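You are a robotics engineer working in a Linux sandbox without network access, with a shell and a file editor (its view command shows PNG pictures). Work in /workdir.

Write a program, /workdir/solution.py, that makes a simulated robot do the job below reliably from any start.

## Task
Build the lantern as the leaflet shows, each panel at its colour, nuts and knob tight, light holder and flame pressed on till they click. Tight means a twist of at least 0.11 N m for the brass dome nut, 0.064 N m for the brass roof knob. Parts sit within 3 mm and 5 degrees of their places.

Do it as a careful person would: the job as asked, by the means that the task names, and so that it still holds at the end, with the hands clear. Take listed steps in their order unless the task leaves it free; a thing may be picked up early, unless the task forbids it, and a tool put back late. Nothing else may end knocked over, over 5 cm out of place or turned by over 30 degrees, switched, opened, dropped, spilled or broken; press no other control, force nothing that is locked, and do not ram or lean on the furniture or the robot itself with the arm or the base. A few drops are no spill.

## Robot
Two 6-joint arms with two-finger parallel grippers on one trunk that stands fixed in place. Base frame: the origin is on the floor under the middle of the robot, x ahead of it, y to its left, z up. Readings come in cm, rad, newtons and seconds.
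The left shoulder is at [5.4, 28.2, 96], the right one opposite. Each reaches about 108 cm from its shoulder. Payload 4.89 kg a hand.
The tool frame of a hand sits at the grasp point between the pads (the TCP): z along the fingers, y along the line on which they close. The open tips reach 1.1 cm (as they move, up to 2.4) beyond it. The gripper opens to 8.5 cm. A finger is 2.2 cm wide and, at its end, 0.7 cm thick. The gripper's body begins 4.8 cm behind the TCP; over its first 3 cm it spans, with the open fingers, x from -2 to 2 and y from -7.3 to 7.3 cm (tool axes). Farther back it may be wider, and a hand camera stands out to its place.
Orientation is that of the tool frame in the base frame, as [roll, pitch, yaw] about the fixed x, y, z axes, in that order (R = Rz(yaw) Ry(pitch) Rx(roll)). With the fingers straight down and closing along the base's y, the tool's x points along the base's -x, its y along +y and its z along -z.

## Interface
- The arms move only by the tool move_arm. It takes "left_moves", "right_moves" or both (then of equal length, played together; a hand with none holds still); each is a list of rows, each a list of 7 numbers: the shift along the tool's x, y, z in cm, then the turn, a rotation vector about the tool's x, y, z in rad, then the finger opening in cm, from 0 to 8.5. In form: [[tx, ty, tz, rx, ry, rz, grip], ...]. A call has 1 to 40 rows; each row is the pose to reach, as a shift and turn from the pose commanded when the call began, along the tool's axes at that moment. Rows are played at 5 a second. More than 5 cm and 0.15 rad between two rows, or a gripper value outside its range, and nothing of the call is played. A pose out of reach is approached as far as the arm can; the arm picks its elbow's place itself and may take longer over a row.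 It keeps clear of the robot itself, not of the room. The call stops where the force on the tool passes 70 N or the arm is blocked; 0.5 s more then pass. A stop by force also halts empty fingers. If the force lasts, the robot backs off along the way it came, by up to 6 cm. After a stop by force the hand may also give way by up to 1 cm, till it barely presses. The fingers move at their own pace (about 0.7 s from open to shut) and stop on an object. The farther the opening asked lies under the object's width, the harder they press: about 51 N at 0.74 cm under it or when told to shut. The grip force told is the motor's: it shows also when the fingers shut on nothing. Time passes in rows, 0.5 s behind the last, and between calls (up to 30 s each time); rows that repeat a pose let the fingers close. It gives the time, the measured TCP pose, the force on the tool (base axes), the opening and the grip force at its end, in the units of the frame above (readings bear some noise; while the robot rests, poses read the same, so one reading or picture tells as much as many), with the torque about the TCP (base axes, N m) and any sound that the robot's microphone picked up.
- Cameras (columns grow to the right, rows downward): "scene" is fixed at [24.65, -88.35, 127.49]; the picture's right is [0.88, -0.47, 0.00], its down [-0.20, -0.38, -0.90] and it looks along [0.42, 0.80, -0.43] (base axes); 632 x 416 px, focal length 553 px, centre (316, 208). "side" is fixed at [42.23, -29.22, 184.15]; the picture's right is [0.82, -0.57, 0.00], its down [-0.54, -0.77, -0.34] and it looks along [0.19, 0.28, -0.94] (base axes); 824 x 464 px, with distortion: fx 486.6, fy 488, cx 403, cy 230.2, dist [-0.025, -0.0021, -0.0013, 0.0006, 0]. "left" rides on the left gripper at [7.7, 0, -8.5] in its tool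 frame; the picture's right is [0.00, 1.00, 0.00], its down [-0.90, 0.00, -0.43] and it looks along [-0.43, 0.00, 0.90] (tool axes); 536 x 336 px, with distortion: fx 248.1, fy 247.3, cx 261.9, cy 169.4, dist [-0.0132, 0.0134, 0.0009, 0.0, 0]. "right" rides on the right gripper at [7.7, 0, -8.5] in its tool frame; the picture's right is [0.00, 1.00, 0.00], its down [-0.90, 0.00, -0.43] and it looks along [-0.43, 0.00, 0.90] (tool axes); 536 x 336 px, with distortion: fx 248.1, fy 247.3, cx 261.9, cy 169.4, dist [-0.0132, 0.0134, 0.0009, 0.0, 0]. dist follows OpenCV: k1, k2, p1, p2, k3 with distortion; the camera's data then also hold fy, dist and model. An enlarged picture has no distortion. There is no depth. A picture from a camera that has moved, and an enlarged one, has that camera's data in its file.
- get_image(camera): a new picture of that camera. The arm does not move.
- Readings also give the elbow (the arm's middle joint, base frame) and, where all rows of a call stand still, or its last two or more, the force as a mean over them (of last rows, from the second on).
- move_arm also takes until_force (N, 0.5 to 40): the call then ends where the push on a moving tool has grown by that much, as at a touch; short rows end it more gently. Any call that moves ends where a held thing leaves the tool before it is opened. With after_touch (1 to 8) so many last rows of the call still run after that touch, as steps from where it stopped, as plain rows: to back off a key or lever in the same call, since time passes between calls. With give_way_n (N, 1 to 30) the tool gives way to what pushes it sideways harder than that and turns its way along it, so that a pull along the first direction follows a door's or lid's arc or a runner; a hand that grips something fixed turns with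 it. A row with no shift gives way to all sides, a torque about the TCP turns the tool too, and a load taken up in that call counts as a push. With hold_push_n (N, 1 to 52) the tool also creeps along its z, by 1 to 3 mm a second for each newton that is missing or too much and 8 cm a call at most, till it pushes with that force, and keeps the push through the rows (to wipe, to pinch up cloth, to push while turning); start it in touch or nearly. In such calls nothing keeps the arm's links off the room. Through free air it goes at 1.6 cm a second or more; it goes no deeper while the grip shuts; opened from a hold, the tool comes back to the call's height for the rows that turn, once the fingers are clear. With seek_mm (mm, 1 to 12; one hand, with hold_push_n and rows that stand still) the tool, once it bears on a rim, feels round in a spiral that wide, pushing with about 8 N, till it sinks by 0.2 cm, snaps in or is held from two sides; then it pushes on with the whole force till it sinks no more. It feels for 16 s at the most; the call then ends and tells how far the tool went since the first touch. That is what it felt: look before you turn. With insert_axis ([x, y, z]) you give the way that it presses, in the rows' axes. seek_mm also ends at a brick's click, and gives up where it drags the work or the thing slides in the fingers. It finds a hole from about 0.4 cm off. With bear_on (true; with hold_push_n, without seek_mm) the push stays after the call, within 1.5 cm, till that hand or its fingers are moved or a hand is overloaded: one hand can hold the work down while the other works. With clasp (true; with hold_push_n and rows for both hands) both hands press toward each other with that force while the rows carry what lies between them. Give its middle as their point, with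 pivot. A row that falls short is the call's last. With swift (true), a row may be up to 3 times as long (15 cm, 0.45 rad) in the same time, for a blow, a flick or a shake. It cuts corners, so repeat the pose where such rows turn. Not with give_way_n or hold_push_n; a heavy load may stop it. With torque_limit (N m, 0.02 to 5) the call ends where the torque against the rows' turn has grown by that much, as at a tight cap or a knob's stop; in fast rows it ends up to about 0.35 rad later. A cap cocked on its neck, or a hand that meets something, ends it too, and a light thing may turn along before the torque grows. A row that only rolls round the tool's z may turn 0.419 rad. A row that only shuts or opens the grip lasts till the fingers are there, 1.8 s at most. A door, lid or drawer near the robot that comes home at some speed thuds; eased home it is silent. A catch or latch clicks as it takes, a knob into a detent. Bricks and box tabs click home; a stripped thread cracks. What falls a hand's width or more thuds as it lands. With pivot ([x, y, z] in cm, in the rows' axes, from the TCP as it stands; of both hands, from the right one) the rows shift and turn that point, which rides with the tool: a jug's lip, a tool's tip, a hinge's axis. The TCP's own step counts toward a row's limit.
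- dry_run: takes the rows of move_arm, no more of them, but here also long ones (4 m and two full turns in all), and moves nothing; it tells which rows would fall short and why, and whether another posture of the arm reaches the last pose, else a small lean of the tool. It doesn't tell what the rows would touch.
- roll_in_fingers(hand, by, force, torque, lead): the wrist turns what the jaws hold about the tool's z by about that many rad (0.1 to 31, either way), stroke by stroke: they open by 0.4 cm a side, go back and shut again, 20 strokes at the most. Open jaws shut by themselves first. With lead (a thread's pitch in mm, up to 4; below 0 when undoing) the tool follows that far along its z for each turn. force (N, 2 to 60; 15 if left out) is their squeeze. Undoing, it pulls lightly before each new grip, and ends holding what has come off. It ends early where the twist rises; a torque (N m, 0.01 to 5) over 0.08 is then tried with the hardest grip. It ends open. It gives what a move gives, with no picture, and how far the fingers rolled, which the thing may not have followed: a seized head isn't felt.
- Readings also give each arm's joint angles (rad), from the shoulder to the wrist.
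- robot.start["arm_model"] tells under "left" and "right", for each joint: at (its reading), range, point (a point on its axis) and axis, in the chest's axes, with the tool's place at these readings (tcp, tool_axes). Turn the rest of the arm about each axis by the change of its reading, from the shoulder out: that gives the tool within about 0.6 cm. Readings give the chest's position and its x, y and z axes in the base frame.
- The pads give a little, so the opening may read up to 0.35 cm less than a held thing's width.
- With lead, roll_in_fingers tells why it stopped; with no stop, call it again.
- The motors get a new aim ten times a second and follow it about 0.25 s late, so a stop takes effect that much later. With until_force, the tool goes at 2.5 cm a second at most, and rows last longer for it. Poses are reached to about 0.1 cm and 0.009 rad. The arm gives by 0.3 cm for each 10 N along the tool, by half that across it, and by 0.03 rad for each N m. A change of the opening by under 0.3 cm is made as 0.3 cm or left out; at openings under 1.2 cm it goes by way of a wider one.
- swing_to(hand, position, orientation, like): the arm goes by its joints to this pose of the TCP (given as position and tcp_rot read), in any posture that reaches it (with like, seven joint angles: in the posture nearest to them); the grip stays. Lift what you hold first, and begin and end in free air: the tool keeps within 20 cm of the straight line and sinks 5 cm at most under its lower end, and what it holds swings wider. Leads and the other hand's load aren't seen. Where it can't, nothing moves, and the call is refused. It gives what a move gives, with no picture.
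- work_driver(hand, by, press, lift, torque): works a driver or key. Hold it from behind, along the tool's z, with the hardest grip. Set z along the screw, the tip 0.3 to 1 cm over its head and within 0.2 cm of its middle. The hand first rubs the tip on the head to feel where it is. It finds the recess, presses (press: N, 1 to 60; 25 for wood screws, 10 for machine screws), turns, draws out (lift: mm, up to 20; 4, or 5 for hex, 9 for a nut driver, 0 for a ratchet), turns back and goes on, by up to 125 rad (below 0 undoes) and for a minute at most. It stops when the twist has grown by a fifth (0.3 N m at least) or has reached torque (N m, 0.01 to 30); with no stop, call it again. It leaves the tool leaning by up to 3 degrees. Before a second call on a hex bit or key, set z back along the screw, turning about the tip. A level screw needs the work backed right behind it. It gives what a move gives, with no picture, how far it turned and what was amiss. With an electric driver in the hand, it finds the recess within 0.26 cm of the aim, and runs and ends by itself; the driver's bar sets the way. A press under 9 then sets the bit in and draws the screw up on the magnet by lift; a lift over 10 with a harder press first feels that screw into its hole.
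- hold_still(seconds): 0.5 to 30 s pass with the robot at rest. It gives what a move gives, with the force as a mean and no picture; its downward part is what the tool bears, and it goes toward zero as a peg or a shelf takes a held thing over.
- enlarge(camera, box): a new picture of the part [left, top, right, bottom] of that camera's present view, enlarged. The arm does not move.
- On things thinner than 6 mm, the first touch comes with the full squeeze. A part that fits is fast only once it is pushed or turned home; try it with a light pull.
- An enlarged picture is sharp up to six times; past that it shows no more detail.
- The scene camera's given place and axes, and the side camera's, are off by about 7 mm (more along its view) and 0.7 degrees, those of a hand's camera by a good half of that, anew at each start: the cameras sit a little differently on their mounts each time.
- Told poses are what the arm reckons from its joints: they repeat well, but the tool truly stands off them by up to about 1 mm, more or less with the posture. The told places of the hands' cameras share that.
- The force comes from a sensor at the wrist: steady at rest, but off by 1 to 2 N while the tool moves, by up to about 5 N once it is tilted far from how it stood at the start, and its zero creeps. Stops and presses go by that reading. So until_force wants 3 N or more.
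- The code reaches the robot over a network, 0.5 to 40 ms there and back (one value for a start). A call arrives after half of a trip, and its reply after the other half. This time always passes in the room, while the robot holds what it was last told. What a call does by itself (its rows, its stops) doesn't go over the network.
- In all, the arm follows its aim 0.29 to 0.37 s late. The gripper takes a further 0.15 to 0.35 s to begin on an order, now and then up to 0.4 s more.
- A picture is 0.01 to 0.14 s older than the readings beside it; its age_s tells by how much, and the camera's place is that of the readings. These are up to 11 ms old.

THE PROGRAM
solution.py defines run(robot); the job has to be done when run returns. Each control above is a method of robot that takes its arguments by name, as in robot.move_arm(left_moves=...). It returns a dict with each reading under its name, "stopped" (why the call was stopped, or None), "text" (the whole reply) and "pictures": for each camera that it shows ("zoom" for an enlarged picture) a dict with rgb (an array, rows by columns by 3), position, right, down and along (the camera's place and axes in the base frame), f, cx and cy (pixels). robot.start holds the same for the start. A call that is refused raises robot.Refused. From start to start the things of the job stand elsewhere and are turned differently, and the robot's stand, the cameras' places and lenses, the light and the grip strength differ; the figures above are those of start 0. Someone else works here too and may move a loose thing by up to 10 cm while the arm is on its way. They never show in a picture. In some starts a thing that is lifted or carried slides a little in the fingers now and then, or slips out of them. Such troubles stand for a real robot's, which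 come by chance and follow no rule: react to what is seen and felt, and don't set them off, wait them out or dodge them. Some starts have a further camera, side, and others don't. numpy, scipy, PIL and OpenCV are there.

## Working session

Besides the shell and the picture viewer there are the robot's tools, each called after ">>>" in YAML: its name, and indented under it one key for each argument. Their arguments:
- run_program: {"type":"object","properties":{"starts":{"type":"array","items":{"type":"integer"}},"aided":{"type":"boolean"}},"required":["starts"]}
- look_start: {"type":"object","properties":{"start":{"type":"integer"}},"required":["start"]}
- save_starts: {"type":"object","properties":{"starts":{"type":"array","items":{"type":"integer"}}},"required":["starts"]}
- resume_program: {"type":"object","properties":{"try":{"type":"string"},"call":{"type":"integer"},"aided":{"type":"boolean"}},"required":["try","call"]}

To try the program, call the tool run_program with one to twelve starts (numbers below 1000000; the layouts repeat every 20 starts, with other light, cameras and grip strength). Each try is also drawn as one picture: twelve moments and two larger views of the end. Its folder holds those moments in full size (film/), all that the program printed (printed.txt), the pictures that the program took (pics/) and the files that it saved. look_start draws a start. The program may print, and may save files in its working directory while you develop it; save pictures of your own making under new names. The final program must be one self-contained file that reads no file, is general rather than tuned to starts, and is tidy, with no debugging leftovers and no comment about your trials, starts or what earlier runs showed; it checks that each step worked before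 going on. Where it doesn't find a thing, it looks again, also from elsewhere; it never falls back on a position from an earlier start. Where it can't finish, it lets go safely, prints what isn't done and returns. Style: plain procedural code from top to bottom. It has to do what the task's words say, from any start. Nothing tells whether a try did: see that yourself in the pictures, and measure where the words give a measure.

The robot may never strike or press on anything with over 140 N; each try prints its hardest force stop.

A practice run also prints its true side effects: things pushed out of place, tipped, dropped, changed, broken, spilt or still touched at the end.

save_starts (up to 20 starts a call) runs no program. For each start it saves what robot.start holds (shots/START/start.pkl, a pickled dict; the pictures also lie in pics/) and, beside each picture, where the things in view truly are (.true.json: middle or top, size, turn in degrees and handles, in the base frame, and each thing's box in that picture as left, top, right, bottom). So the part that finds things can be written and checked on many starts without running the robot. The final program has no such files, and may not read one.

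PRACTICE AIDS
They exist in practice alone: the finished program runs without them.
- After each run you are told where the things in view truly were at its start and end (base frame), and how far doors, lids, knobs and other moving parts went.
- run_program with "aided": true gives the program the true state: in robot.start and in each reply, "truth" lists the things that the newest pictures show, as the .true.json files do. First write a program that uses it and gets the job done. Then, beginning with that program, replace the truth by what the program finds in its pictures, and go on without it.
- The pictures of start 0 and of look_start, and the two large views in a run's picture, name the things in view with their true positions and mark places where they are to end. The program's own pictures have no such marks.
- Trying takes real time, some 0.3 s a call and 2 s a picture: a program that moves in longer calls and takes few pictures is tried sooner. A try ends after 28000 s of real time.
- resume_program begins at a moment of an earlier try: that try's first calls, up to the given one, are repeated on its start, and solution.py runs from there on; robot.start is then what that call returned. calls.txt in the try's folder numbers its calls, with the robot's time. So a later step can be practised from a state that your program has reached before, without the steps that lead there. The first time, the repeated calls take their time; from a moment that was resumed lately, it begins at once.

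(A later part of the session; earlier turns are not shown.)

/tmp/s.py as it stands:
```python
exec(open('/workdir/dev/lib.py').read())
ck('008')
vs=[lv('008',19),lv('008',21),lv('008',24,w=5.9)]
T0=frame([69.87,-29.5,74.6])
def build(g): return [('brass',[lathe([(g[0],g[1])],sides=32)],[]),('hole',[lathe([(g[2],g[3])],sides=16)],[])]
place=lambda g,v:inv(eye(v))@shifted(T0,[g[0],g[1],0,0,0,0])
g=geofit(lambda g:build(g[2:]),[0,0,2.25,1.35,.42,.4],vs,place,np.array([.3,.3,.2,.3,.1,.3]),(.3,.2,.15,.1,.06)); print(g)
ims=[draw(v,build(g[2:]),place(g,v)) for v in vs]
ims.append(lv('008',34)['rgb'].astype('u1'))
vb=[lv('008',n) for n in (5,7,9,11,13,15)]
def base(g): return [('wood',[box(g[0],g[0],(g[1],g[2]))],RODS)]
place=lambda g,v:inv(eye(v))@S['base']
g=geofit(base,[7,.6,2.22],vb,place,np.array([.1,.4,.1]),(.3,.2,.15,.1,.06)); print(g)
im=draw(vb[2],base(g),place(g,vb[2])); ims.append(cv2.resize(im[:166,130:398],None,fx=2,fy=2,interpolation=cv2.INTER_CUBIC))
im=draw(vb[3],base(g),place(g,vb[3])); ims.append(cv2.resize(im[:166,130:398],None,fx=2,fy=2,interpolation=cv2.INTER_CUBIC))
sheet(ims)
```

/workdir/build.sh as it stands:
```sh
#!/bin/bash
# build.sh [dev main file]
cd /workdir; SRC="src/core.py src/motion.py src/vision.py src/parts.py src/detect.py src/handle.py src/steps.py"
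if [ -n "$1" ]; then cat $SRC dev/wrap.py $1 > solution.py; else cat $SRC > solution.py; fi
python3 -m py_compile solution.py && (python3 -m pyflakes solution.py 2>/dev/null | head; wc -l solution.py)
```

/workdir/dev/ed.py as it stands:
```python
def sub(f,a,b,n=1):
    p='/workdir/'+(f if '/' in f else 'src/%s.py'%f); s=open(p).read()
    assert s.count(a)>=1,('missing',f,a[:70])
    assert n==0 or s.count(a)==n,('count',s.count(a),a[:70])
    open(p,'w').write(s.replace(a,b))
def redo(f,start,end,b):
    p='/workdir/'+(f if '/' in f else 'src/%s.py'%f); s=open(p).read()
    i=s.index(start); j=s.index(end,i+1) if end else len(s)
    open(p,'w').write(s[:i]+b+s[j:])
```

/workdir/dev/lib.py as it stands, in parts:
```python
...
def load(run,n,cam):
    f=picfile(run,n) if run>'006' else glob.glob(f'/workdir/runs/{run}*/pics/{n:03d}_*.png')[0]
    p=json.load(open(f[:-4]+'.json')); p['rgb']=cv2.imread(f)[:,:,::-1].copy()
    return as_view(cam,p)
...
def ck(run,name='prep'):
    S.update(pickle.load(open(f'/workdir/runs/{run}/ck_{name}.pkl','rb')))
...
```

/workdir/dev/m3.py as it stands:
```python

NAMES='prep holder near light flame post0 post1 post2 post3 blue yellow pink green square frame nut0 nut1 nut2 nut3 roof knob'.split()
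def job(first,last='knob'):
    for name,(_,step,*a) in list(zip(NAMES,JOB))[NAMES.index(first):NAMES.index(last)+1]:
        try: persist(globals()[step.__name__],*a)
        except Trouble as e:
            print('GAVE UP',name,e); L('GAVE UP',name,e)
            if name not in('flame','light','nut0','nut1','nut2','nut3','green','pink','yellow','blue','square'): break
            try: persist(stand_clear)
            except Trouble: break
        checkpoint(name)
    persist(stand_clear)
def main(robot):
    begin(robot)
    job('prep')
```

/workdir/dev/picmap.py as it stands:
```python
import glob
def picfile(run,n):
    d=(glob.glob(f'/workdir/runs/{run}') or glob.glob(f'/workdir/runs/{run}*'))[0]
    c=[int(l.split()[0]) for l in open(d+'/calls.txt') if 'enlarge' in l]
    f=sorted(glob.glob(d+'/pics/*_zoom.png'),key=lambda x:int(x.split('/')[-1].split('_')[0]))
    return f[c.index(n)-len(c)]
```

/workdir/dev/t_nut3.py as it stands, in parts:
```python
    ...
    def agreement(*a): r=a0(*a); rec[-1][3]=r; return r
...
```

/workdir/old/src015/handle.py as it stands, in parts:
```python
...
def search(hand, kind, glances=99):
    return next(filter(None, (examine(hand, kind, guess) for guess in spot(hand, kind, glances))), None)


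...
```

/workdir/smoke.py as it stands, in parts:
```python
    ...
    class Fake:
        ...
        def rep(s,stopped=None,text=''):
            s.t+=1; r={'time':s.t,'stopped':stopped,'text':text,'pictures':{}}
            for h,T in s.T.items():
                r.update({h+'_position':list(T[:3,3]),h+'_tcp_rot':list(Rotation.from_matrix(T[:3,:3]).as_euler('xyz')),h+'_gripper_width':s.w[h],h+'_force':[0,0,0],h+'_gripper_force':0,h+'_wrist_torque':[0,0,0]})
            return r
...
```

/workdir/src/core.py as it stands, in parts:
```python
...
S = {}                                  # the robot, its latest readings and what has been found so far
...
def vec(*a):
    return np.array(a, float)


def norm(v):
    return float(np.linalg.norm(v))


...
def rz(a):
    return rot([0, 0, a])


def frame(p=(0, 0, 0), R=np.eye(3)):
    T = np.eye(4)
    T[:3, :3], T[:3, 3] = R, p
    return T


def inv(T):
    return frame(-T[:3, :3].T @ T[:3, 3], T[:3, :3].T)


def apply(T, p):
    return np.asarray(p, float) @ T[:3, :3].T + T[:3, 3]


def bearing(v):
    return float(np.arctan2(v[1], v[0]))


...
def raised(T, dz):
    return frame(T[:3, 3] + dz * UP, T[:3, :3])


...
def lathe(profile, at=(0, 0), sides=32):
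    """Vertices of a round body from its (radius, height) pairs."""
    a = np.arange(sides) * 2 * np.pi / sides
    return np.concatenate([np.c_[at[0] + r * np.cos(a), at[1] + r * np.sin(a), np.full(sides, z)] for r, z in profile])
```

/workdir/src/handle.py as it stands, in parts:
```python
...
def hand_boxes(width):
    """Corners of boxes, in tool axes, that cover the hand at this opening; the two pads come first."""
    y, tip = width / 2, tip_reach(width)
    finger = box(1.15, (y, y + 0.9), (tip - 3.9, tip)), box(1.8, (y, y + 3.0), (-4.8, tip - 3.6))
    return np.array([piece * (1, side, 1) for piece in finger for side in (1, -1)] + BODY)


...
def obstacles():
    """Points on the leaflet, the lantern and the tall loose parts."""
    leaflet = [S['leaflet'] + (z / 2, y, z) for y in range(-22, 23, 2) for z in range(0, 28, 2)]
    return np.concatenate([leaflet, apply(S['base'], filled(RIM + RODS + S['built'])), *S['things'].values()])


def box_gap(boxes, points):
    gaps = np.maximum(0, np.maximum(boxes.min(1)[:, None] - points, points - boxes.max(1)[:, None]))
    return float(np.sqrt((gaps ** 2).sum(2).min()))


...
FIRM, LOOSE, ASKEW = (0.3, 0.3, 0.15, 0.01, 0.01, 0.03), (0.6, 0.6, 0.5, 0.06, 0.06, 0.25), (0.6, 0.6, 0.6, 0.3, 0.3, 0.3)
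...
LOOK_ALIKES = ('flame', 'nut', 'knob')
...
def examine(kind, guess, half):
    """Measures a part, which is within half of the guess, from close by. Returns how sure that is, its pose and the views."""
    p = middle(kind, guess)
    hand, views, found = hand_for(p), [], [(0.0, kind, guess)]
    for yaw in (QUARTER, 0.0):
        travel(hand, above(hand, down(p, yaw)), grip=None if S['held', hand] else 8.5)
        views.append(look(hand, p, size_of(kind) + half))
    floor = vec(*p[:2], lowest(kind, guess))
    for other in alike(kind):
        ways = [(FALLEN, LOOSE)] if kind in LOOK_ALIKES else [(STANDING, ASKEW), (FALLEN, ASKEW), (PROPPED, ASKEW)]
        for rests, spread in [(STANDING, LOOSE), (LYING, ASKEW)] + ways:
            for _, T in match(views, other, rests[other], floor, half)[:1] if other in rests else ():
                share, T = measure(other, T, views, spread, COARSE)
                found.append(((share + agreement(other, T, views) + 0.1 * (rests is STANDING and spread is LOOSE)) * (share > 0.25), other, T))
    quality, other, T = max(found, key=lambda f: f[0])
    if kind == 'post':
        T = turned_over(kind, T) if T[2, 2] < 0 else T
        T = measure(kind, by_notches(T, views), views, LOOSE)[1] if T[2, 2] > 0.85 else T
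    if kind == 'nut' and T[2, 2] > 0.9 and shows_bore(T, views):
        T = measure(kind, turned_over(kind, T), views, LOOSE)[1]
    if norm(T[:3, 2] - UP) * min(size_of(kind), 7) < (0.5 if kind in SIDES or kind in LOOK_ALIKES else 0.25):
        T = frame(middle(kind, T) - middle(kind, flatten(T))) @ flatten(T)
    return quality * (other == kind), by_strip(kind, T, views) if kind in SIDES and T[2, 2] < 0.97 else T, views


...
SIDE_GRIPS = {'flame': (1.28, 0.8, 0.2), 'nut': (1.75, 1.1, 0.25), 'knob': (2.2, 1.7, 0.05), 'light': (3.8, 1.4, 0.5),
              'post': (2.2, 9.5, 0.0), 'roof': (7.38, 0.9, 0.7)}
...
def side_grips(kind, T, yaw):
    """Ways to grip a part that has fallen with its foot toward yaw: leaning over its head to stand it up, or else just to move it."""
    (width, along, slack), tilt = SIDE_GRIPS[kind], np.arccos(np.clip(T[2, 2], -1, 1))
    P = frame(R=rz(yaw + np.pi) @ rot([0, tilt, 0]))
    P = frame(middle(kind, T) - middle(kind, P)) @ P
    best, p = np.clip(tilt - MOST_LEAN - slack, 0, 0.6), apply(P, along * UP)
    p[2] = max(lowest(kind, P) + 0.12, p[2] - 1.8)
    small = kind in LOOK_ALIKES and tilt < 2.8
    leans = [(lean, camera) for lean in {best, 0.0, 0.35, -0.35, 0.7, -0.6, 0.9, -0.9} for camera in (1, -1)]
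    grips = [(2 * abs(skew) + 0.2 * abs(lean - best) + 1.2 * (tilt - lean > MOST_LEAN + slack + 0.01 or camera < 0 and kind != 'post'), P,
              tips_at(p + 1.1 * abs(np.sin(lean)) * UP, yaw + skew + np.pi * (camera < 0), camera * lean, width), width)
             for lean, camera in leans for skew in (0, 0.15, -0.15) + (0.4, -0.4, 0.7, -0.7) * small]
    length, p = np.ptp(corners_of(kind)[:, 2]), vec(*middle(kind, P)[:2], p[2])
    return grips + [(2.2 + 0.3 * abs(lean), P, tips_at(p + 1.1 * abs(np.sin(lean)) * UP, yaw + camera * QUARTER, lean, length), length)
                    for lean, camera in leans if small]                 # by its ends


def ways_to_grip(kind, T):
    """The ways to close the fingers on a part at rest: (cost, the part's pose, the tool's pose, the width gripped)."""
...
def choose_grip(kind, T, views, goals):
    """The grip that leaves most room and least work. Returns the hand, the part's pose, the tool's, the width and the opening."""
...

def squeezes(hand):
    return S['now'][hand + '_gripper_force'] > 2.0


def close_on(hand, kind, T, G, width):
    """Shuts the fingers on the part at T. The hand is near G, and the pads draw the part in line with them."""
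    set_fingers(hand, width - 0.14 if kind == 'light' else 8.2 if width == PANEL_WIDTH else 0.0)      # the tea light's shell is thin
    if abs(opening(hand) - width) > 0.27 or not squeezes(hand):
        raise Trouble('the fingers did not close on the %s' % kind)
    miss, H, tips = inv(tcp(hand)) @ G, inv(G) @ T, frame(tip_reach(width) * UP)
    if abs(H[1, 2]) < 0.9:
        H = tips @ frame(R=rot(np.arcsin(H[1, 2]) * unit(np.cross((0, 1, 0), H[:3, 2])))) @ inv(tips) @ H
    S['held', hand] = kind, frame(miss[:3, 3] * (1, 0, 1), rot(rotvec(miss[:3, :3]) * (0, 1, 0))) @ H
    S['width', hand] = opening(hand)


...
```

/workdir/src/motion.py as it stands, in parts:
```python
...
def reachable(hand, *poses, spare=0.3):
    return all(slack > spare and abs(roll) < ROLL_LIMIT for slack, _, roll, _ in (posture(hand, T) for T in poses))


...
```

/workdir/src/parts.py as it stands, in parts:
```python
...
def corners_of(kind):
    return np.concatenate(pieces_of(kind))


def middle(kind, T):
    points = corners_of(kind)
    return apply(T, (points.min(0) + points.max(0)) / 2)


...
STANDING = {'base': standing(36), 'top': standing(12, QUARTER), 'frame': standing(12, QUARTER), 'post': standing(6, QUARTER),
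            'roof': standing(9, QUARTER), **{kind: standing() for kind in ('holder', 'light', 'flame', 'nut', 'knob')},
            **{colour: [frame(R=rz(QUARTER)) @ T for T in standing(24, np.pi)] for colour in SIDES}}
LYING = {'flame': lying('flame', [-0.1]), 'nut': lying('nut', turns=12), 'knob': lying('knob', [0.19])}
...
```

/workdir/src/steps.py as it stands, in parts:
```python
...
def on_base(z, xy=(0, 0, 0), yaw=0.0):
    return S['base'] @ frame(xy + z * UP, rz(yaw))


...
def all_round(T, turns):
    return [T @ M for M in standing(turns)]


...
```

```bash
cd /workdir && python3 - <<'E'
exec(open('/workdir/dev/ed.py').read())
sub('handle',"found.append(((share + agreement(other, T, views) + 0.1 * (rests is STANDING and spread is LOOSE)) * (share > 0.25), other, T))",
"usual = (0.04 if kind in LOOK_ALIKES else 0.1) * (rests is STANDING and spread is LOOSE)\n                found.append(((share + agreement(other, T, views) + usual) * (share > 0.25), other, T))")
E
cat > dev/t_inbase.py <<'E'
import os,time; os.environ['PARTS']='core motion vision parts detect handle steps'
exec(open('/workdir/dev/lib.py').read())
room=lambda *a:(lambda p:np.ones(len(p)))
def trial(ckn,kind,z,rng,n=40,goalz=6):
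    ck('019_start28',ckn); S['around']=[]; S['failed']=[]; rs=np.random.RandomState(0); out=[]; t0=time.time()
    goals=all_round(on_base(goalz),12); tall=obstacles()
    while len(out)<n:
        p=apply(S['base'],vec(rs.uniform(*rng[0]),rs.uniform(*rng[1]),z)); T=frame(R=rz(rs.uniform(0,6.3)))@LYING[kind][0]
        T=frame(p-middle(kind,T)*(1,1,0))@T
        if box_gap(corners_of(kind)[None],apply(inv(T),tall))<.15: continue
        if z<1 and np.abs(apply(inv(S['base']),apply(T,corners_of(kind)))[:,:2]).max(1).min()<7: continue
        if z>1 and np.linalg.norm(apply(inv(S['base']),apply(T,corners_of(kind)))[:,:2],axis=1).min()<2.26: continue
        try: r=choose_grip(kind,T,[0],goals); out.append('e' if r[3]!=SIDE_GRIPS[kind][0] else '.')
        except Trouble: out.append('X'); print('   none',apply(inv(S['base']),middle(kind,T)).round(1),round(np.degrees(bearing(T[:3,2]))))
    print(ckn,kind,''.join(out),'%.1f s each'%((time.time()-t0)/n))
trial('light','flame',1.8,((-6,6),(-6,6)),30)
trial('frame','nut',0,((-11,14),(-11,11)),30,17)
E
python3 dev/t_inbase.py
```

```text
Traceback (most recent call last):
  File "/workdir/dev/t_inbase.py", line 16, in <module>
    trial('light','flame',1.8,((-6,6),(-6,6)),30)
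    ~~~~~^^^^^^^^^^^^^^^^^^^^^^^^^^^^^^^^^^^^^^^^
  File "/workdir/dev/t_inbase.py", line 13, in trial
    try: r=choose_grip(kind,T,[0],goals); out.append('e' if r[3]!=SIDE_GRIPS[kind][0] else '.')
           ~~~~~~~~~~~^^^^^^^^^^^^^^^^^^
  File "<string>", line 435, in choose_grip
  File "<string>", line 396, in ways_to_grip
  File "<string>", line 382, in side_grips
TypeError: can't multiply sequence by non-int of type 'numpy.bool'
```

```bash
cd /workdir && sed -i 's/SIDE_GRIPS\[kind\], np.arccos(np.clip(T\[2, 2\], -1, 1))/SIDE_GRIPS[kind], float(np.arccos(np.clip(T[2, 2], -1, 1)))/' src/handle.py && python3 dev/t_inbase.py
```

```text
   none [0.8 5.1 2.4] 26
   none [ 3.6 -0.5  2.4] -78
   none [-4.3 -3.6  2.4] 133
   none [4.2 2.4 2.4] 107
   none [ 3.8 -1.2  2.4] -42
   none [2.7 4.4 2.4] -8
   none [4.  1.5 2.4] -45
   none [ 1.  -5.2  2.4] 175
   none [-5.1  0.2  2.4] 111
light flame eeXX..X.XX...X...Xe..eX...eX.e 1.5 s each
   none [ 9.  -0.8  0.9] -78
   none [9.2 1.5 0.9] 147
frame nut e..eX.....................eX.e 0.6 s each
```

```bash
cd /workdir && cat > /tmp/v.py <<'E'
import os,time; os.environ['PARTS']='core motion vision parts detect handle steps'
exec(open('/workdir/dev/lib.py').read())
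ck('019_start28','light'); S['around']=[]; S['failed']=[]
tall=obstacles()
q=apply(inv(S['base']),tall); r=np.linalg.norm(q[:,:2],axis=1)
tall2=np.r_[tall[~((r>2.3)&(np.abs(q[:,:2]).max(1)<2.3))],apply(S['base'],lathe([(2.25,1.8),(2.25,3.1),(1.9,4.7)]))]
for x,y,a in [(.8,5.1,26),(3.6,-.5,-78),(-4.3,-3.6,133),(4.2,2.4,107),(3.8,-1.2,-42),(2.7,4.4,-8),(4,1.5,-45),(1,-5.2,175),(-5.1,.2,111)]:
    T=frame(R=rz(np.radians(a)))@LYING['flame'][0]; T=frame(apply(S['base'],vec(x,y,1.8))-middle('flame',T)*(1,1,0))@T
    W=[(G,w) for c,P,G,w in ways_to_grip('flame',T) if reachable('right',G)]
    def n(tall,sp,boxes=slice(None)):
        return sum(min(box_gap(hand_boxes(w+sp)[boxes],apply(inv(raised(G,d)),tall)) for d in (0,3,7,11))>.05 for G,w in W)
    print(x,y,a,len(W),'round',n(tall2,.7),'spare.3',n(tall2,.3),'nopads',n(tall2,.7,slice(2,None)),'padsonly',n(tall2,.7,slice(0,2)))
E
python3 /tmp/v.py
```

```text
0.8 5.1 26 80 round 0 spare.3 0 nopads 0 padsonly 16
3.6 -0.5 -78 106 round 0 spare.3 0 nopads 0 padsonly 3
-4.3 -3.6 133 123 round 0 spare.3 0 nopads 12 padsonly 4
4.2 2.4 107 99 round 0 spare.3 0 nopads 0 padsonly 29
3.8 -1.2 -42 107 round 0 spare.3 0 nopads 2 padsonly 16
2.7 4.4 -8 84 round 0 spare.3 0 nopads 0 padsonly 15
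4 1.5 -45 103 round 0 spare.3 0 nopads 0 padsonly 4
1 -5.2 175 100 round 0 spare.3 0 nopads 4 padsonly 14
-5.1 0.2 111 117 round 4 spare.3 0 nopads 4 padsonly 35
```

```bash
cd /workdir && sed -i "s/    job('prep')/    job('prep','square')/" dev/m3.py && ./build.sh dev/m3.py && time python3 smoke.py 0.01 4 | grep -v "not run"
```

```text
1968 solution.py
GAVE UP holder the holder is not to be found
calls 507 cpu 4 real 3
GAVE UP holder the holder is not to be found
calls 508 cpu 7 real 3
GAVE UP holder the holder is not to be found
calls 506 cpu 11 real 3
GAVE UP holder the fingers did not close on the holder
calls 516 cpu 14 real 3
real	0m14.408s
user	0m14.474s
sys	0m0.057s
```

```bash
cd /workdir && sed -i "s/h+'_gripper_force':0,/h+'_gripper_force':50*bool(s.hold[h]),/" smoke.py && time python3 smoke.py 0.01 4 | grep -v "not run"; cat runs/019_start*/res.txt | awk '{for(i=1;i<=NF;i++) if($i=="w"){w=$(i+1);f=$(i+2)}; if(w>3.5&&w<3.9) print f}' | sort -n | uniq -c | sort -k2 -n | tr '\n' ' '; echo; grep -h " w 8.[2-7][0-9] [1-9]" runs/01[6-9]_start*/res.txt | awk '{for(i=1;i<=NF;i++) if($i=="w"){print $(i+1),$(i+2)}}' | sort | uniq -c | sort -rn | head -12
```

```text
calls 551 cpu 5 real 4
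calls 561 cpu 9 real 4
calls 564 cpu 14 real 4
calls 639 cpu 19 real 5
    514 0N      15 1N      54 2N      15 3N      71 4N      28 5N      10 38N       6 39N      14 40N      12 41N       3 43N      12 44N       1 45N      24 46N      21 47N      20 48N      46 49N      13 50N 
     52 8.64 1N
     32 8.60 1N
     20 8.68 1N
     12 8.57 41N
     11 8.64 45N
     10 8.72 1N
     10 8.60 21N
      8 8.72 2N
      8 8.68 17N
      6 8.68 2N
      6 8.64 2N
      5 8.67 2N
real	0m19.266s
user	0m18.963s
sys	0m0.230s
```

```bash
cd /workdir && for d in runs/019_start*; do a=$(grep -n "take light" $d/log.txt | head -1 | awk '{print $2}'); b=$(grep "CHECKPOINT light" $d/log.txt | awk '{print $1}'); awk -v a=$a -v b=$b '$1>=a && $1<=b {for(i=1;i<=NF;i++) if($i=="w" && $(i+1)<4.2){printf "%s/%s ",$(i+1),$(i+2)}}' $d/res.txt | cut -c1-100; echo; done | grep .; grep -H " w 8.[6-7][0-9] [12]N" runs/01[6-9]_start*/res.txt | awk '{print $1,$2}' | awk -F: '{c[$1]++; if(!f[$1]) f[$1]=$2; l[$1]=$2} END{for(k in c) print k,c[k],f[k],l[k]}'
```

```text
3.81/4N 3.81/4N 3.81/5N 3.81/4N 3.81/5N 3.81/5N 3.81/4N 3.81/4N 3.81/4N 3.81/4N 3.81/4N 3.81/4N 3.81
3.76/1N 3.76/2N 3.76/1N 3.76/1N 3.76/2N 3.76/1N 3.76/2N 3.76/1N 3.76/1N 3.76/2N 3.76/1N 3.76/2N 3.76
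3.78/3N 3.78/2N 3.78/2N 3.78/3N 3.78/2N 3.78/2N 3.78/3N 3.78/2N 3.78/2N 3.78/2N 3.78/3N 3.78/2N 
3.76/4N 3.76/3N 3.76/3N 3.76/3N 3.76/3N 3.76/3N 3.76/3N 3.76/3N 3.76/3N 3.76/4N 3.76/3N 3.76/4N 
3.76/2N 3.76/2N 3.76/2N 3.76/1N 3.76/2N 3.76/2N 3.76/1N 3.76/1N 3.76/1N 3.76/1N 3.76/1N 3.76/2N 
3.76/1N 3.76/2N 3.76/2N 3.76/2N 3.76/2N 3.76/2N 3.76/2N 3.76/2N 3.76/2N 3.76/2N 3.76/2N 3.76/2N 3.76
3.75/4N 3.75/4N 3.75/4N 3.75/4N 3.75/4N 3.75/3N 3.75/4N 3.75/4N 3.75/4N 3.75/4N 3.75/3N 3.75/4N 3.75
3.75/4N 3.75/4N 3.75/4N 3.75/5N 3.75/4N 3.75/4N 3.75/5N 3.75/4N 3.75/4N 3.75/4N 3.75/4N 3.75/4N 3.75
3.77/4N 3.77/5N 3.77/4N 3.77/4N 3.77/4N 3.77/4N 3.77/4N 3.77/4N 3.77/4N 3.77/4N 3.77/5N 3.77/5N 3.77
3.77/2N 3.77/2N 3.77/2N 3.77/2N 3.77/2N 3.77/2N 3.77/2N 3.77/2N 3.77/2N 3.77/2N 3.77/2N 3.77/2N 3.77
3.76/5N 3.76/5N 3.76/4N 3.76/5N 3.76/5N 3.76/4N 3.76/5N 3.76/4N 3.76/4N 3.76/5N 3.76/5N 3.76/4N 3.76
3.80/4N 3.80/4N 3.80/4N 3.80/4N 3.80/4N 3.80/4N 3.80/4N 3.80/4N 3.80/4N 3.80/5N 3.80/5N 3.80/4N 3.80
runs/017_start4/res.txt 19  82  122
runs/017_start13/res.txt 2  89  90
runs/017_start10/res.txt 1  92  92
runs/018_start1/res.txt 121  863 1772 l
```

```bash
cd /workdir && awk '$1>=765 && $1<=790' runs/019_start21/res.txt | awk '{for(i=1;i<=NF;i++) if($i=="w"){printf "%s%s:%s/%s ",$1,$2,$(i+1),$(i+2)}}'; echo; python3 - <<'E'
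import pickle,glob
v=[]
for f in glob.glob('/workdir/shots/*/start.pkl'):
    s=pickle.load(open(f,'rb')); v+=[s['left_gripper_force'],s['right_gripper_force']]
print(sorted(v))
E
```

```text
765l:8.53/0N 766l:8.67/4N 767l:8.48/8N 768l:8.23/0N 769l:8.23/0N 770l:8.23/0N 771l:8.23/0N 772l:8.23/0N 773r:2.44/0N 774r:2.44/0N 775r:2.44/0N 776r:2.44/0N 777r:2.44/0N 778r:2.44/0N 780r:2.44/0N 782r:2.44/0N 783r:2.44/0N 784r:2.44/0N 785r:2.44/0N 786r:3.63/0N 787r:3.63/0N 788l:8.23/0N 789l:8.23/0N 790l:8.23/0N 
[0.0, 0.0, 0.0, 0.0, 0.0, 0.0, 0.0, 0.0, 0.0, 0.0, 0.0, 0.0, 0.0, 0.0, 0.0, 0.0, 0.0, 0.0, 0.0, 0.0, 0.0, 0.0, 0.1, 0.1, 0.1, 0.1, 0.1, 0.1, 0.1, 0.1, 0.1, 0.1, 0.1, 0.1, 0.1, 0.1, 0.1, 0.2, 0.2, 0.2]
```

```bash
cd /workdir && python3 - <<'E'
exec(open('/workdir/dev/ed.py').read())
sub('handle','''def squeezes(hand):
    return S['now'][hand + '_gripper_force'] > 2.0
''','''def is_slack(hand, kind):
    """Whether the fingers press on nothing. The tea light is held too gently to tell."""
    return kind != 'light' and S['now'][hand + '_gripper_force'] < 2.0
''')
sub('handle','not squeezes(hand)','is_slack(hand, kind)',2)
E
./build.sh dev/m3.py && python3 smoke.py 0.01 2 | grep -v "not run"
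```

```text
1969 solution.py
calls 551 cpu 5 real 4
calls 561 cpu 9 real 4
```

>>> run_program:
  starts: [41,32,34,33]
  aided: true

```text
start 41: the program ran to its end; ended at 1279 s after 714 calls; force stops 0; side effects: none; picture: runs/020_start41/film.png
truly, at the start (base frame, cm): lantern base middle [86.2, -17.1, 81.9], turned -100.0 degrees; grooved corner post middle [75.6, 11.5, 80.6], turned -90.0 degrees; yellow sun panel middle [87.8, 21.5, 80.5], turned -90.0 degrees; grooved corner post middle [75.6, 4.5, 80.6], turned 0.0 degrees; green leaf panel middle [74.2, 21.5, 80.5], turned -90.0 degrees; grooved corner post middle [84.6, 11.5, 80.6], turned 90.0 degrees; blue wave panel middle [94.6, 21.5, 80.5], turned -90.0 degrees; grooved corner post middle [84.6, 4.5, 80.6], turned -90.0 degrees; pink heart panel middle [81.0, 21.5, 80.5], turned -90.0 degrees; battery tea light middle [77.6, -42.8, 76.1], turned -37.0 degrees; lantern top frame middle [91.2, -37.6, 76.1], turned -95.0 degrees; lantern roof middle [90.0, -52.1, 77.0], turned -95.0 degrees; brass dome nut middle [73.2, -31.1, 75.5], turned -95.0 degrees; brass dome nut middle [72.8, -36.1, 75.5], turned -95.0 degrees; brass dome nut middle [70.7, -42.1, 75.5], turned 9.0 degrees; brass dome nut middle [72.0, -46.1, 75.5], turned -95.0 degrees
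truly, at the end (base frame, cm): lantern base middle [80.7, -17.0, 81.9], turned -100.0 degrees; grooved corner post middle [84.7, -22.8, 81.8], turned 79.0 degrees; yellow sun panel middle [75.7, -16.1, 81.7], turned -100.0 degrees; grooved corner post middle [74.9, -21.1, 81.8], turned -10.0 degrees; green leaf panel middle [79.8, -21.9, 81.7], turned 170.0 degrees; grooved corner post middle [86.5, -12.9, 81.8], turned 169.0 degrees; blue wave panel middle [85.6, -17.8, 81.7], turned 80.0 degrees; grooved corner post middle [76.6, -11.2, 81.8], turned -100.0 degrees; pink heart panel middle [81.5, -12.1, 81.7], turned -10.0 degrees; battery tea light middle [80.7, -17.0, 77.9], turned -28.0 degrees; lantern top frame middle [91.2, -37.6, 76.1], turned -95.0 degrees; lantern roof middle [90.0, -52.1, 77.0], turned -95.0 degrees; brass dome nut middle [73.2, -31.1, 75.5], turned -95.0 degrees; brass dome nut middle [72.8, -36.1, 75.5], turned -95.0 degrees; brass dome nut middle [70.7, -42.1, 75.5], turned 9.0 degrees; brass dome nut middle [72.0, -46.1, 75.5], turned -95.0 degrees
calls 714 cpu 78 real 1652

start 32: the program ran to its end; ended at 1204 s after 679 calls; force stops 0; side effects: none; picture: runs/020_start32/film.png
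truly, at the start (base frame, cm): lantern base middle [76.8, -16.4, 81.9], turned -94.0 degrees; grooved corner post middle [64.9, 14.8, 80.6], turned -98.0 degrees; yellow sun panel middle [78.3, 23.1, 80.5], turned -98.0 degrees; grooved corner post middle [63.9, 7.9, 80.6], turned -8.0 degrees; green leaf panel middle [64.8, 24.9, 80.5], turned -98.0 degrees; grooved corner post middle [73.8, 13.6, 80.6], turned 82.0 degrees; blue wave panel middle [85.1, 22.2, 80.5], turned -98.0 degrees; grooved corner post middle [72.8, 6.7, 80.6], turned -98.0 degrees; pink heart panel middle [71.6, 24.0, 80.5], turned -98.0 degrees; battery tea light middle [67.2, -40.0, 76.1], turned -174.0 degrees; lantern top frame middle [80.4, -36.4, 76.1], turned -93.0 degrees; lantern roof middle [79.5, -50.9, 77.0], turned -93.0 degrees; brass dome nut middle [62.2, -30.3, 75.5], turned -93.0 degrees; brass dome nut middle [61.9, -35.3, 75.5], turned -93.0 degrees; brass dome nut middle [60.4, -44.8, 75.5], turned -165.0 degrees; brass dome nut middle [65.0, -48.0, 75.5], turned 123.0 degrees
truly, at the end (base frame, cm): lantern base middle [76.9, -16.4, 81.9], turned -94.0 degrees; grooved corner post middle [81.6, -21.7, 81.8], turned 86.0 degrees; yellow sun panel middle [72.0, -16.1, 81.7], turned -94.0 degrees; grooved corner post middle [71.6, -21.1, 81.8], turned -4.0 degrees; green leaf panel middle [76.6, -21.4, 81.7], turned 177.0 degrees; grooved corner post middle [82.2, -11.8, 81.8], turned 175.0 degrees; blue wave panel middle [81.8, -16.8, 81.7], turned 87.0 degrees; grooved corner post middle [72.2, -11.2, 81.8], turned -93.0 degrees; pink heart panel middle [77.2, -11.5, 81.7], turned 176.0 degrees; battery tea light middle [76.8, -16.5, 77.9], turned -163.0 degrees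; lantern top frame middle [80.4, -36.4, 76.1], turned -93.0 degrees; lantern roof middle [79.5, -50.9, 77.0], turned -93.0 degrees; brass dome nut middle [62.2, -30.3, 75.5], turned -93.0 degrees; brass dome nut middle [61.9, -35.3, 75.5], turned -93.0 degrees; brass dome nut middle [60.4, -44.8, 75.5], turned -165.0 degrees; brass dome nut middle [65.0, -48.0, 75.5], turned 123.0 degrees
calls 679 cpu 71 real 1598

start 34: the program ran to its end; ended at 1394 s after 823 calls; force stops 0; side effects: none; picture: runs/020_start34/film.png
truly, at the start (base frame, cm): lantern base middle [80.9, -21.7, 81.9], turned -97.0 degrees; grooved corner post middle [69.9, 12.1, 80.6], turned -97.0 degrees; yellow sun panel middle [83.3, 20.4, 80.5], turned -97.0 degrees; grooved corner post middle [69.0, 5.1, 80.6], turned -7.0 degrees; green leaf panel middle [69.8, 22.2, 80.5], turned -97.0 degrees; grooved corner post middle [78.8, 10.9, 80.6], turned 83.0 degrees; blue wave panel middle [90.1, 19.5, 80.5], turned -97.0 degrees; grooved corner post middle [77.9, 4.0, 80.6], turned -97.0 degrees; pink heart panel middle [76.6, 21.3, 80.5], turned -97.0 degrees; battery tea light middle [74.3, -45.8, 76.1], turned -86.0 degrees; lantern top frame middle [85.8, -41.0, 76.1], turned -86.0 degrees; lantern roof middle [90.3, -56.0, 77.0], turned -93.0 degrees; brass dome nut middle [66.8, -36.5, 75.5], turned 87.0 degrees; brass dome nut middle [67.3, -42.2, 75.5], turned -86.0 degrees; brass dome nut middle [67.7, -47.2, 75.5], turned -86.0 degrees; brass dome nut middle [68.0, -52.2, 75.5], turned -86.0 degrees
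truly, at the end (base frame, cm): lantern base middle [81.1, -21.5, 81.9], turned -96.0 degrees; grooved corner post middle [76.7, -16.0, 81.8], turned -97.0 degrees; yellow sun panel middle [76.1, -20.9, 81.7], turned -96.0 degrees; grooved corner post middle [75.6, -25.9, 81.8], turned -5.0 degrees; green leaf panel middle [80.5, -26.4, 81.7], turned 174.0 degrees; grooved corner post middle [86.6, -17.1, 81.8], turned 176.0 degrees; blue wave panel middle [86.1, -22.0, 81.7], turned 83.0 degrees; grooved corner post middle [85.5, -27.0, 81.8], turned 82.0 degrees; pink heart panel middle [81.6, -16.6, 81.7], turned 174.0 degrees; battery tea light middle [81.1, -21.6, 77.9], turned -79.0 degrees; lantern top frame middle [85.8, -41.0, 76.1], turned -86.0 degrees; lantern roof middle [90.3, -56.0, 77.0], turned -93.0 degrees; brass dome nut middle [66.8, -36.5, 75.5], turned 87.0 degrees; brass dome nut middle [67.3, -42.2, 75.5], turned -86.0 degrees; brass dome nut middle [67.7, -47.2, 75.5], turned -86.0 degrees; brass dome nut middle [68.0, -52.2, 75.5], turned -86.0 degrees
calls 823 cpu 71 real 1828

start 33: the program ran to its end; ended at 1416 s after 816 calls; force stops 0; side effects: none; picture: runs/020_start33/film.png
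truly, at the start (base frame, cm): lantern base middle [71.8, -7.5, 81.9], turned -97.0 degrees; grooved corner post middle [60.4, 26.1, 80.6], turned -96.0 degrees; yellow sun panel middle [73.6, 34.8, 80.5], turned -96.0 degrees; grooved corner post middle [59.7, 19.2, 80.6], turned -6.0 degrees; green leaf panel middle [60.0, 36.2, 80.5], turned -96.0 degrees; grooved corner post middle [69.3, 25.2, 80.6], turned 84.0 degrees; blue wave panel middle [80.3, 34.1, 80.5], turned -96.0 degrees; grooved corner post middle [68.6, 18.3, 80.6], turned -96.0 degrees; pink heart panel middle [66.8, 35.5, 80.5], turned -96.0 degrees; battery tea light middle [64.8, -32.5, 76.1], turned -90.0 degrees; lantern top frame middle [76.6, -28.5, 76.1], turned -90.0 degrees; lantern roof middle [76.6, -43.0, 77.0], turned -90.0 degrees; brass dome nut middle [53.2, -18.4, 74.9], turned -4.0 degrees; brass dome nut middle [58.1, -28.5, 75.5], turned -90.0 degrees; brass dome nut middle [58.1, -33.5, 75.5], turned -90.0 degrees; brass dome nut middle [58.1, -38.5, 75.5], turned -90.0 degrees
truly, at the end (base frame, cm): lantern base middle [71.7, -7.7, 81.9], turned -97.0 degrees; grooved corner post middle [67.4, -2.2, 81.8], turned -97.0 degrees; yellow sun panel middle [66.7, -7.2, 81.7], turned 83.0 degrees; grooved corner post middle [66.1, -12.1, 81.8], turned -7.0 degrees; green leaf panel middle [71.2, -12.8, 81.7], turned 173.0 degrees; grooved corner post middle [77.3, -3.4, 81.8], turned 176.0 degrees; blue wave panel middle [76.6, -8.4, 81.7], turned 83.0 degrees; grooved corner post middle [76.1, -13.3, 81.8], turned 83.0 degrees; pink heart panel middle [72.4, -2.9, 81.7], turned 173.0 degrees; battery tea light middle [71.8, -7.8, 77.9], turned -128.0 degrees; lantern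 top frame middle [76.6, -28.5, 76.1], turned -90.0 degrees; lantern roof middle [76.6, -43.0, 77.0], turned -90.0 degrees; brass dome nut middle [53.2, -18.4, 74.9], turned -4.0 degrees; brass dome nut middle [58.1, -28.5, 75.5], turned -90.0 degrees; brass dome nut middle [58.1, -33.5, 75.5], turned -90.0 degrees; brass dome nut middle [58.1, -38.5, 75.5], turned -90.0 degrees
calls 816 cpu 79 real 1885
```

```bash
cd /workdir; python3 lg.py 020 | cut -c1-220; for s in 41 32 34 33; do echo == $s; a=$(grep "CHECKPOINT post3" runs/020_start$s/log.txt | awk '{print $1}'); python3 lg.py 020_start$s $a 2000 'grip |hand_over|seems|> (False|True)|find_l|> press' | cut -c1-130 | grep -v "is_there" | awk '/grip|hand_over|False|find_l/' ; done
```

```text
020_start32 last:  678 1200.7 CHECKPOINT square
020_start33 last:  814 1410.9 CHECKPOINT square
      102 186.2 !! take the light is no longer where it was seen
      167 286.2 !! take something is in the way of the fingers at the flame
      195 330.0 !! take something is in the way of the fingers at the flame
020_start34 last:  822 1390.3 CHECKPOINT square
      693 1185.7 !! enter the pink does not go in
020_start41 last:  712 1274.7 CHECKPOINT square
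== 41
 483 838.3 grip left [94.61 25.64 81.32] z [0.01 -0.87 -0.5] x [-0. 0.5 -0.87] w 0.3 1.7
 493 860.4 hand_over left
 552 976.5 grip left [87.87 20.55 84.8] z [0. -0.56 -0.83] x [0. -0.83 0.56] w 0.3 1.7
 605 1078.5 grip left [81.14 21.19 84.94] z [0. -0.3 -0.96] x [0.01 -0.96 0.3] w 0.3 1.7
 658 1182.2 grip right [74.3 22.01 84.91] z [-0. 0.3 -0.96] x [0. -0.96 -0.3] w 0.3 1.7
 695 1258.8 find_lantern
 701 1267.4 -> find_lantern 0.1
== 32
 413 724.8 grip left [85.59 26.1 81.51] z [-0.12 -0.86 -0.5] x [0.07 0.49 -0.87] w 0.3 1.7
 420 744.1 hand_over left
 480 857.6 grip left [78.17 22.48 85.1] z [-0.04 -0.29 -0.96] x [-0.13 -0.95 0.3] w 0.3 1.7
 533 958.1 grip right [71.37 24.52 84.96] z [0.04 0.29 -0.96] x [-0.12 -0.95 -0.3] w 0.3 1.7
 601 1080.4 grip right [64.73 24.81 85.06] z [0. 0. -1.] x [-0.14 -0.99 0.] w 0.3 1.7
 637 1153.9 find_lantern
 643 1162.3 -> find_lantern 0.13
 661 1183.1 find_lantern
 667 1193.3 -> find_lantern 0.02
== 34
 427 738.9 grip left [90.49 23.62 81.44] z [-0.11 -0.86 -0.5] x [0.07 0.49 -0.87] w 0.3 1.7
 434 757.9 hand_over left
 501 882.7 grip left [83.11 19.48 84.84] z [-0.08 -0.56 -0.83] x [-0.11 -0.82 0.56] w 0.3 1.7
 553 984.4 grip right [76.63 21.77 84.96] z [0.04 0.29 -0.96] x [-0.12 -0.95 -0.3] w 0.3 1.7
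 749 1276.1 grip right [69.79 22.23 84.96] z [0. 0. -1.] x [-0.13 -0.99 0.] w 0.3 1.7
 779 1341.5 find_lantern
 785 1349.9 -> find_lantern 0.25
 805 1372.7 find_lantern
 811 1382.9 -> find_lantern 0.03
== 33
 523 904.8 grip left [80.3 33.91 84.99] z [0. 0. -1.] x [-0.1 -0.99 0.] w 0.3 1.7
 603 1046.6 grip left [73.6 34.6 85.08] z [0. 0. -1.] x [-0.11 -0.99 0.] w 0.3 1.7
 684 1187.8 grip left [66.92 35.27 84.92] z [0. 0. -1.] x [-0.1 -0.99 0.] w 0.3 1.7
 752 1309.9 grip left [60.18 35.99 84.95] z [0. 0. -1.] x [-0.1 -0.99 0.] w 0.3 1.7
 797 1394.4 find_lantern
 803 1403.3 -> find_lantern 0.14
```

```bash
cd /workdir && cat > pecks.py <<'E'
import sys,re,glob
for d in sorted(glob.glob('runs/%s*'%sys.argv[1])):
    L=open(d+'/log.txt').read().split('\n'); out=[]; cur=None
    for i,l in enumerate(L):
        m=re.search(r' (put_\w+)\s*(\w*)$',l)
        if m and '!!' not in l: cur=m[2] if m[1]=='put_panel' else m[1][4:]
        if re.search(r'\d enter$',l):
            n=0;h=''
            for x in L[i+1:]:
                if ' move ' in x and 'until_force' in x:
                    h=x.split()[3]; 
                    if 'TOUCH' in x: n+=1
                    else: break
                elif ' move ' not in x: break
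            out.append('%s%s%d'%(cur[:3],h.upper(),n))
    print(d[5:],' '.join(out))
E
python3 pecks.py 020; python3 lg.py 020_start33 490 600 'meas|hover|enter|seat|press|put_' | cut -c1-150 | head -40
```

```text
020_start32 holR0 ligR0 flaR0 posR0 posR0 posR0 posR0 bluR0 yelL0 pinR3 greR0
020_start33 holR0 ligR0 flaR0 posR1 posR0 posR0 posR0 bluL6 yelL6 pinL3 greL0
020_start34 holR0 ligR0 flaR0 posR1 posR0 posR0 posR0 bluR0 yelL0 pinR25 pinR1 greR0
020_start41 holR0 ligR0 flaR0 posR0 posR0 posR0 posR0 bluR0 yelL0 pinL0 greR0
 493 847.9 -> hover [66.2 -12. 100.3] yaw 173.1 tilt 179.7
 493 847.9 enter
 498 855.4 seat
 508 877.6 meas #211 post n2 sh 0.65 [66.1 -12.02 75.79] yaw 82.9 tilt 0.0 TRUE [66.1, -12.0] z75.8 y-7.0 t0
 508 877.6 put_panel blue
 516 891.9 meas #212 post n2 sh 0.58 [77.31 -3.43 75.82] yaw -97.1 tilt 0.0 TRUE [77.3, -3.4] z75.8 y173.0 t0
 516 891.9 meas #213 post n2 sh 0.56 [75.98 -13.44 75.89] yaw 172.3 tilt 0.1 TRUE [76.0, -13.2] z75.8 y82.0 t0
 523 904.8 meas #214 blue n2 sh 0.81 [80.18 33.91 74.72] yaw 174.2 tilt 1.1 TRUE [80.3, 34.1] z74.6 y-96.0 t1 ag 0.42
 523 904.8 meas #215 blue n2 sh 0.81 [80.18 33.91 74.72] yaw 174.2 tilt 1.1 TRUE [80.3, 34.1] z74.6 y-96.0 t1 ag 0.42
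 523 904.8 meas #216 blue n2 sh 0.49 [81.87 40.63 79.09] yaw -2.2 tilt 95.3 TRUE [80.3, 34.1] z74.6 y-96.0 t1 ag 0.39
 526 911.6 meas #217 blue n1 sh 0.90 [80.2 33.96 74.74] yaw 174.4 tilt 1.2 TRUE [80.3, 34.1] z74.6 y-96.0 t1
 526 911.6 meas #218 blue n4 sh 0.86 [80.18 33.92 74.66] yaw 174.3 tilt 1.3 TRUE [80.3, 34.1] z74.6 y-96.0 t1
 531 921.2 hover
 537 936.0 meas #219 base n1 sh 0.78 [71.7 -7.8 74.23] yaw -7.4 tilt 0.1 TRUE [71.7, -7.7] z74.0 y-97.0 t0
 540 940.7 -> hover [76.64 -8.5 98.52] yaw 82.5 tilt 179.9
 540 940.7 enter
 564 975.5 seat
 568 986.8 press 2
 584 1015.4 -> press -0.07
 584 1015.4 put_panel yellow
 595 1032.3 meas #220 post n2 sh 0.51 [66.05 -12.23 75.82] yaw 83.0 tilt 0.0 TRUE [66.1, -12.0] z75.8 y-7.0 t0
 595 1032.3 meas #221 post n2 sh 0.63 [67.43 -2.19 75.8] yaw -9.4 tilt 0.0 TRUE [67.4, -2.1] z75.8 y-99.0 t0
```

```bash
cd /workdir && for s in 34 32 41 33; do echo == $s; grep -h "fit #" runs/020_start$s/log.txt | cut -c14-140; a=$(grep "CHECKPOINT post3" runs/020_start$s/log.txt | awk '{print $1}'); python3 lg.py 020_start$s $a 2000 'meas.*post|put_pa' | awk '/put_panel/{printf "\n%s ",$NF} /post n2/{sub(/.*sh /,""); sub(/tilt [0-9.]+ TRUE/,"T"); sub(/ z75.8/,""); sub(/ t0/,""); printf "%s | ",$0}' | cut -c1-150 | head -7; done
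```

```text
== 34
 fit #1 base n6 sh 0.80 [-0.26, 0.04, 0.32, 0.0, -0.01, -0.0, 0.29, -0.29, -0.24, 0.06]
 fit #2 post n6 sh 0.83 [0.21, 0.08, -0.59, 0.0, 0.0, 0.0, 0.14, 0.32, -0.0, 0.12]
0.77 [75.61 -25.91 75.8] yaw 84.6 T [75.6, -25.9] y-6.0 | 
blue 0.72 [86.68 -17.04 75.85] yaw -95.9 T [86.6, -17.1] y173.0 | 0.43 [85.5 -27.06 75.83] yaw 173.0 T [85.5, -27.0] y83.0 | 
yellow 0.71 [75.5 -25.88 75.87] yaw 83.7 T [75.6, -25.9] y-6.0 | 0.71 [76.58 -15.89 75.89] yaw -6.5 T [76.6, -16.0] y-96.0 | 
pink 0.61 [76.53 -15.88 75.8] yaw -7.2 T [76.7, -16.0] y-97.0 | 0.67 [86.53 -17.08 75.84] yaw -94.5 T [86.6, -17.1] y176.0 | 
in 
pink 0.58 [76.68 -16. 75.87] yaw -6.6 T [76.6, -16.0] y-97.0 | 0.64 [86.65 -17.16 75.86] yaw -94.5 T [86.6, -17.1] y176.0 | 
green 0.63 [85.54 -26.97 75.81] yaw 172.5 T [85.5, -27.0] y83.0 | 0.63 [75.62 -25.87 75.82] yaw 84.2 T [75.6, -25.9] y-5.0 | 0.56 [76.73 -16.04 75.82]
== 32
 fit #1 base n6 sh 0.83 [0.13, -0.04, -0.34, 0.0, 0.01, 0.0, -0.42, 0.19, -0.2, -0.07]
 fit #2 post n6 sh 0.76 [0.17, -0.01, 0.2, -0.0, 0.0, -0.0, -0.06, 0.42, -0.0, -0.14]
0.76 [71.5 -21.08 75.91] yaw 86.4 T [71.6, -21.1] y-4.0 | 
blue 0.53 [82.11 -11.78 75.92] yaw -94.1 T [82.1, -11.8] y176.0 | 0.66 [81.44 -21.84 75.92] yaw 175.4 T [81.5, -21.7] y86.0 | 
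yellow 0.63 [71.56 -21.23 75.9] yaw 85.9 T [71.6, -21.1] y-4.0 | 0.67 [72.22 -11.14 75.86] yaw -2.1 T [72.2, -11.2] y-92.0 | 
pink 0.65 [72.17 -11.23 75.92] yaw 0.3 T [72.2, -11.2] y-89.0 | 0.62 [82.21 -11.9 75.93] yaw -96.3 T [82.1, -11.8] y174.0 | 
green 0.62 [81.49 -21.75 75.91] yaw 177.5 T [81.5, -21.7] y88.0 | 0.52 [71.44 -21.12 75.9] yaw 83.4 T [71.6, -21.1] y-7.0 | 0.52 [72.2 -11.2 75.95] ya
== 41
 fit #1 base n6 sh 0.82 [0.37, -0.37, -0.73, 0.0, 0.0, -0.0, -0.8, 0.32, -0.24, 0.01]
 fit #2 post n6 sh 0.77 [0.07, 0.01, -0.43, 0.0, -0.0, -0.0, -0.07, -0.04, -0.0, -0.01]
0.50 [74.88 -21.02 75.88] yaw 81.1 T [74.9, -21.0] y-9.0 | 
blue 0.48 [86.45 -12.99 75.87] yaw -99.7 T [86.5, -13.0] y170.0 | 0.41 [84.71 -22.75 75.84] yaw 171.1 T [84.7, -22.8] y81.0 | 
yellow 0.67 [74.93 -21.04 75.79] yaw 80.9 T [74.9, -21.0] y-9.0 | 0.77 [76.73 -11.03 75.82] yaw -9.7 T [76.7, -11.2] y-99.0 | 
pink 0.62 [76.63 -11.13 75.82] yaw -10.2 T [76.7, -11.2] y-100.0 | 0.75 [86.55 -12.85 75.84] yaw -100.0 T [86.5, -12.9] y170.0 | 
green 0.52 [84.72 -22.72 75.89] yaw 170.1 T [84.7, -22.8] y81.0 | 0.48 [74.86 -21.01 75.87] yaw 80.5 T [74.9, -21.0] y-9.0 | 0.40 [76.59 -11.15 75.92]
== 33
 fit #1 base n6 sh 0.82 [0.04, -0.44, -0.19, 0.01, 0.0, 0.0, -0.41, -0.2, -0.22, 0.06]
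 fit #2 post n6 sh 0.71 [0.11, 0.34, 0.09, -0.01, 0.0, -0.0, 0.39, 0.04, -0.0, -0.11]
0.65 [66.1 -12.02 75.79] yaw 82.9 T [66.1, -12.0] y-7.0 | 
blue 0.58 [77.31 -3.43 75.82] yaw -97.1 T [77.3, -3.4] y173.0 | 0.56 [75.98 -13.44 75.89] yaw 172.3 T [76.0, -13.2] y82.0 | 
yellow 0.51 [66.05 -12.23 75.82] yaw 83.0 T [66.1, -12.0] y-7.0 | 0.63 [67.43 -2.19 75.8] yaw -9.4 T [67.4, -2.1] y-99.0 | 
pink 0.58 [67.32 -2.25 75.89] yaw -6.9 T [67.4, -2.1] y-97.0 | 0.59 [77.28 -3.6 75.93] yaw -98.1 T [77.3, -3.4] y172.0 | 
green 0.71 [76.05 -13.44 75.85] yaw 173.0 T [76.0, -13.3] y83.0 | 0.52 [65.98 -12.15 75.82] yaw 83.0 T [66.1, -12.1] y-7.0 | 0.55 [67.34 -2.18 75.82] 
```

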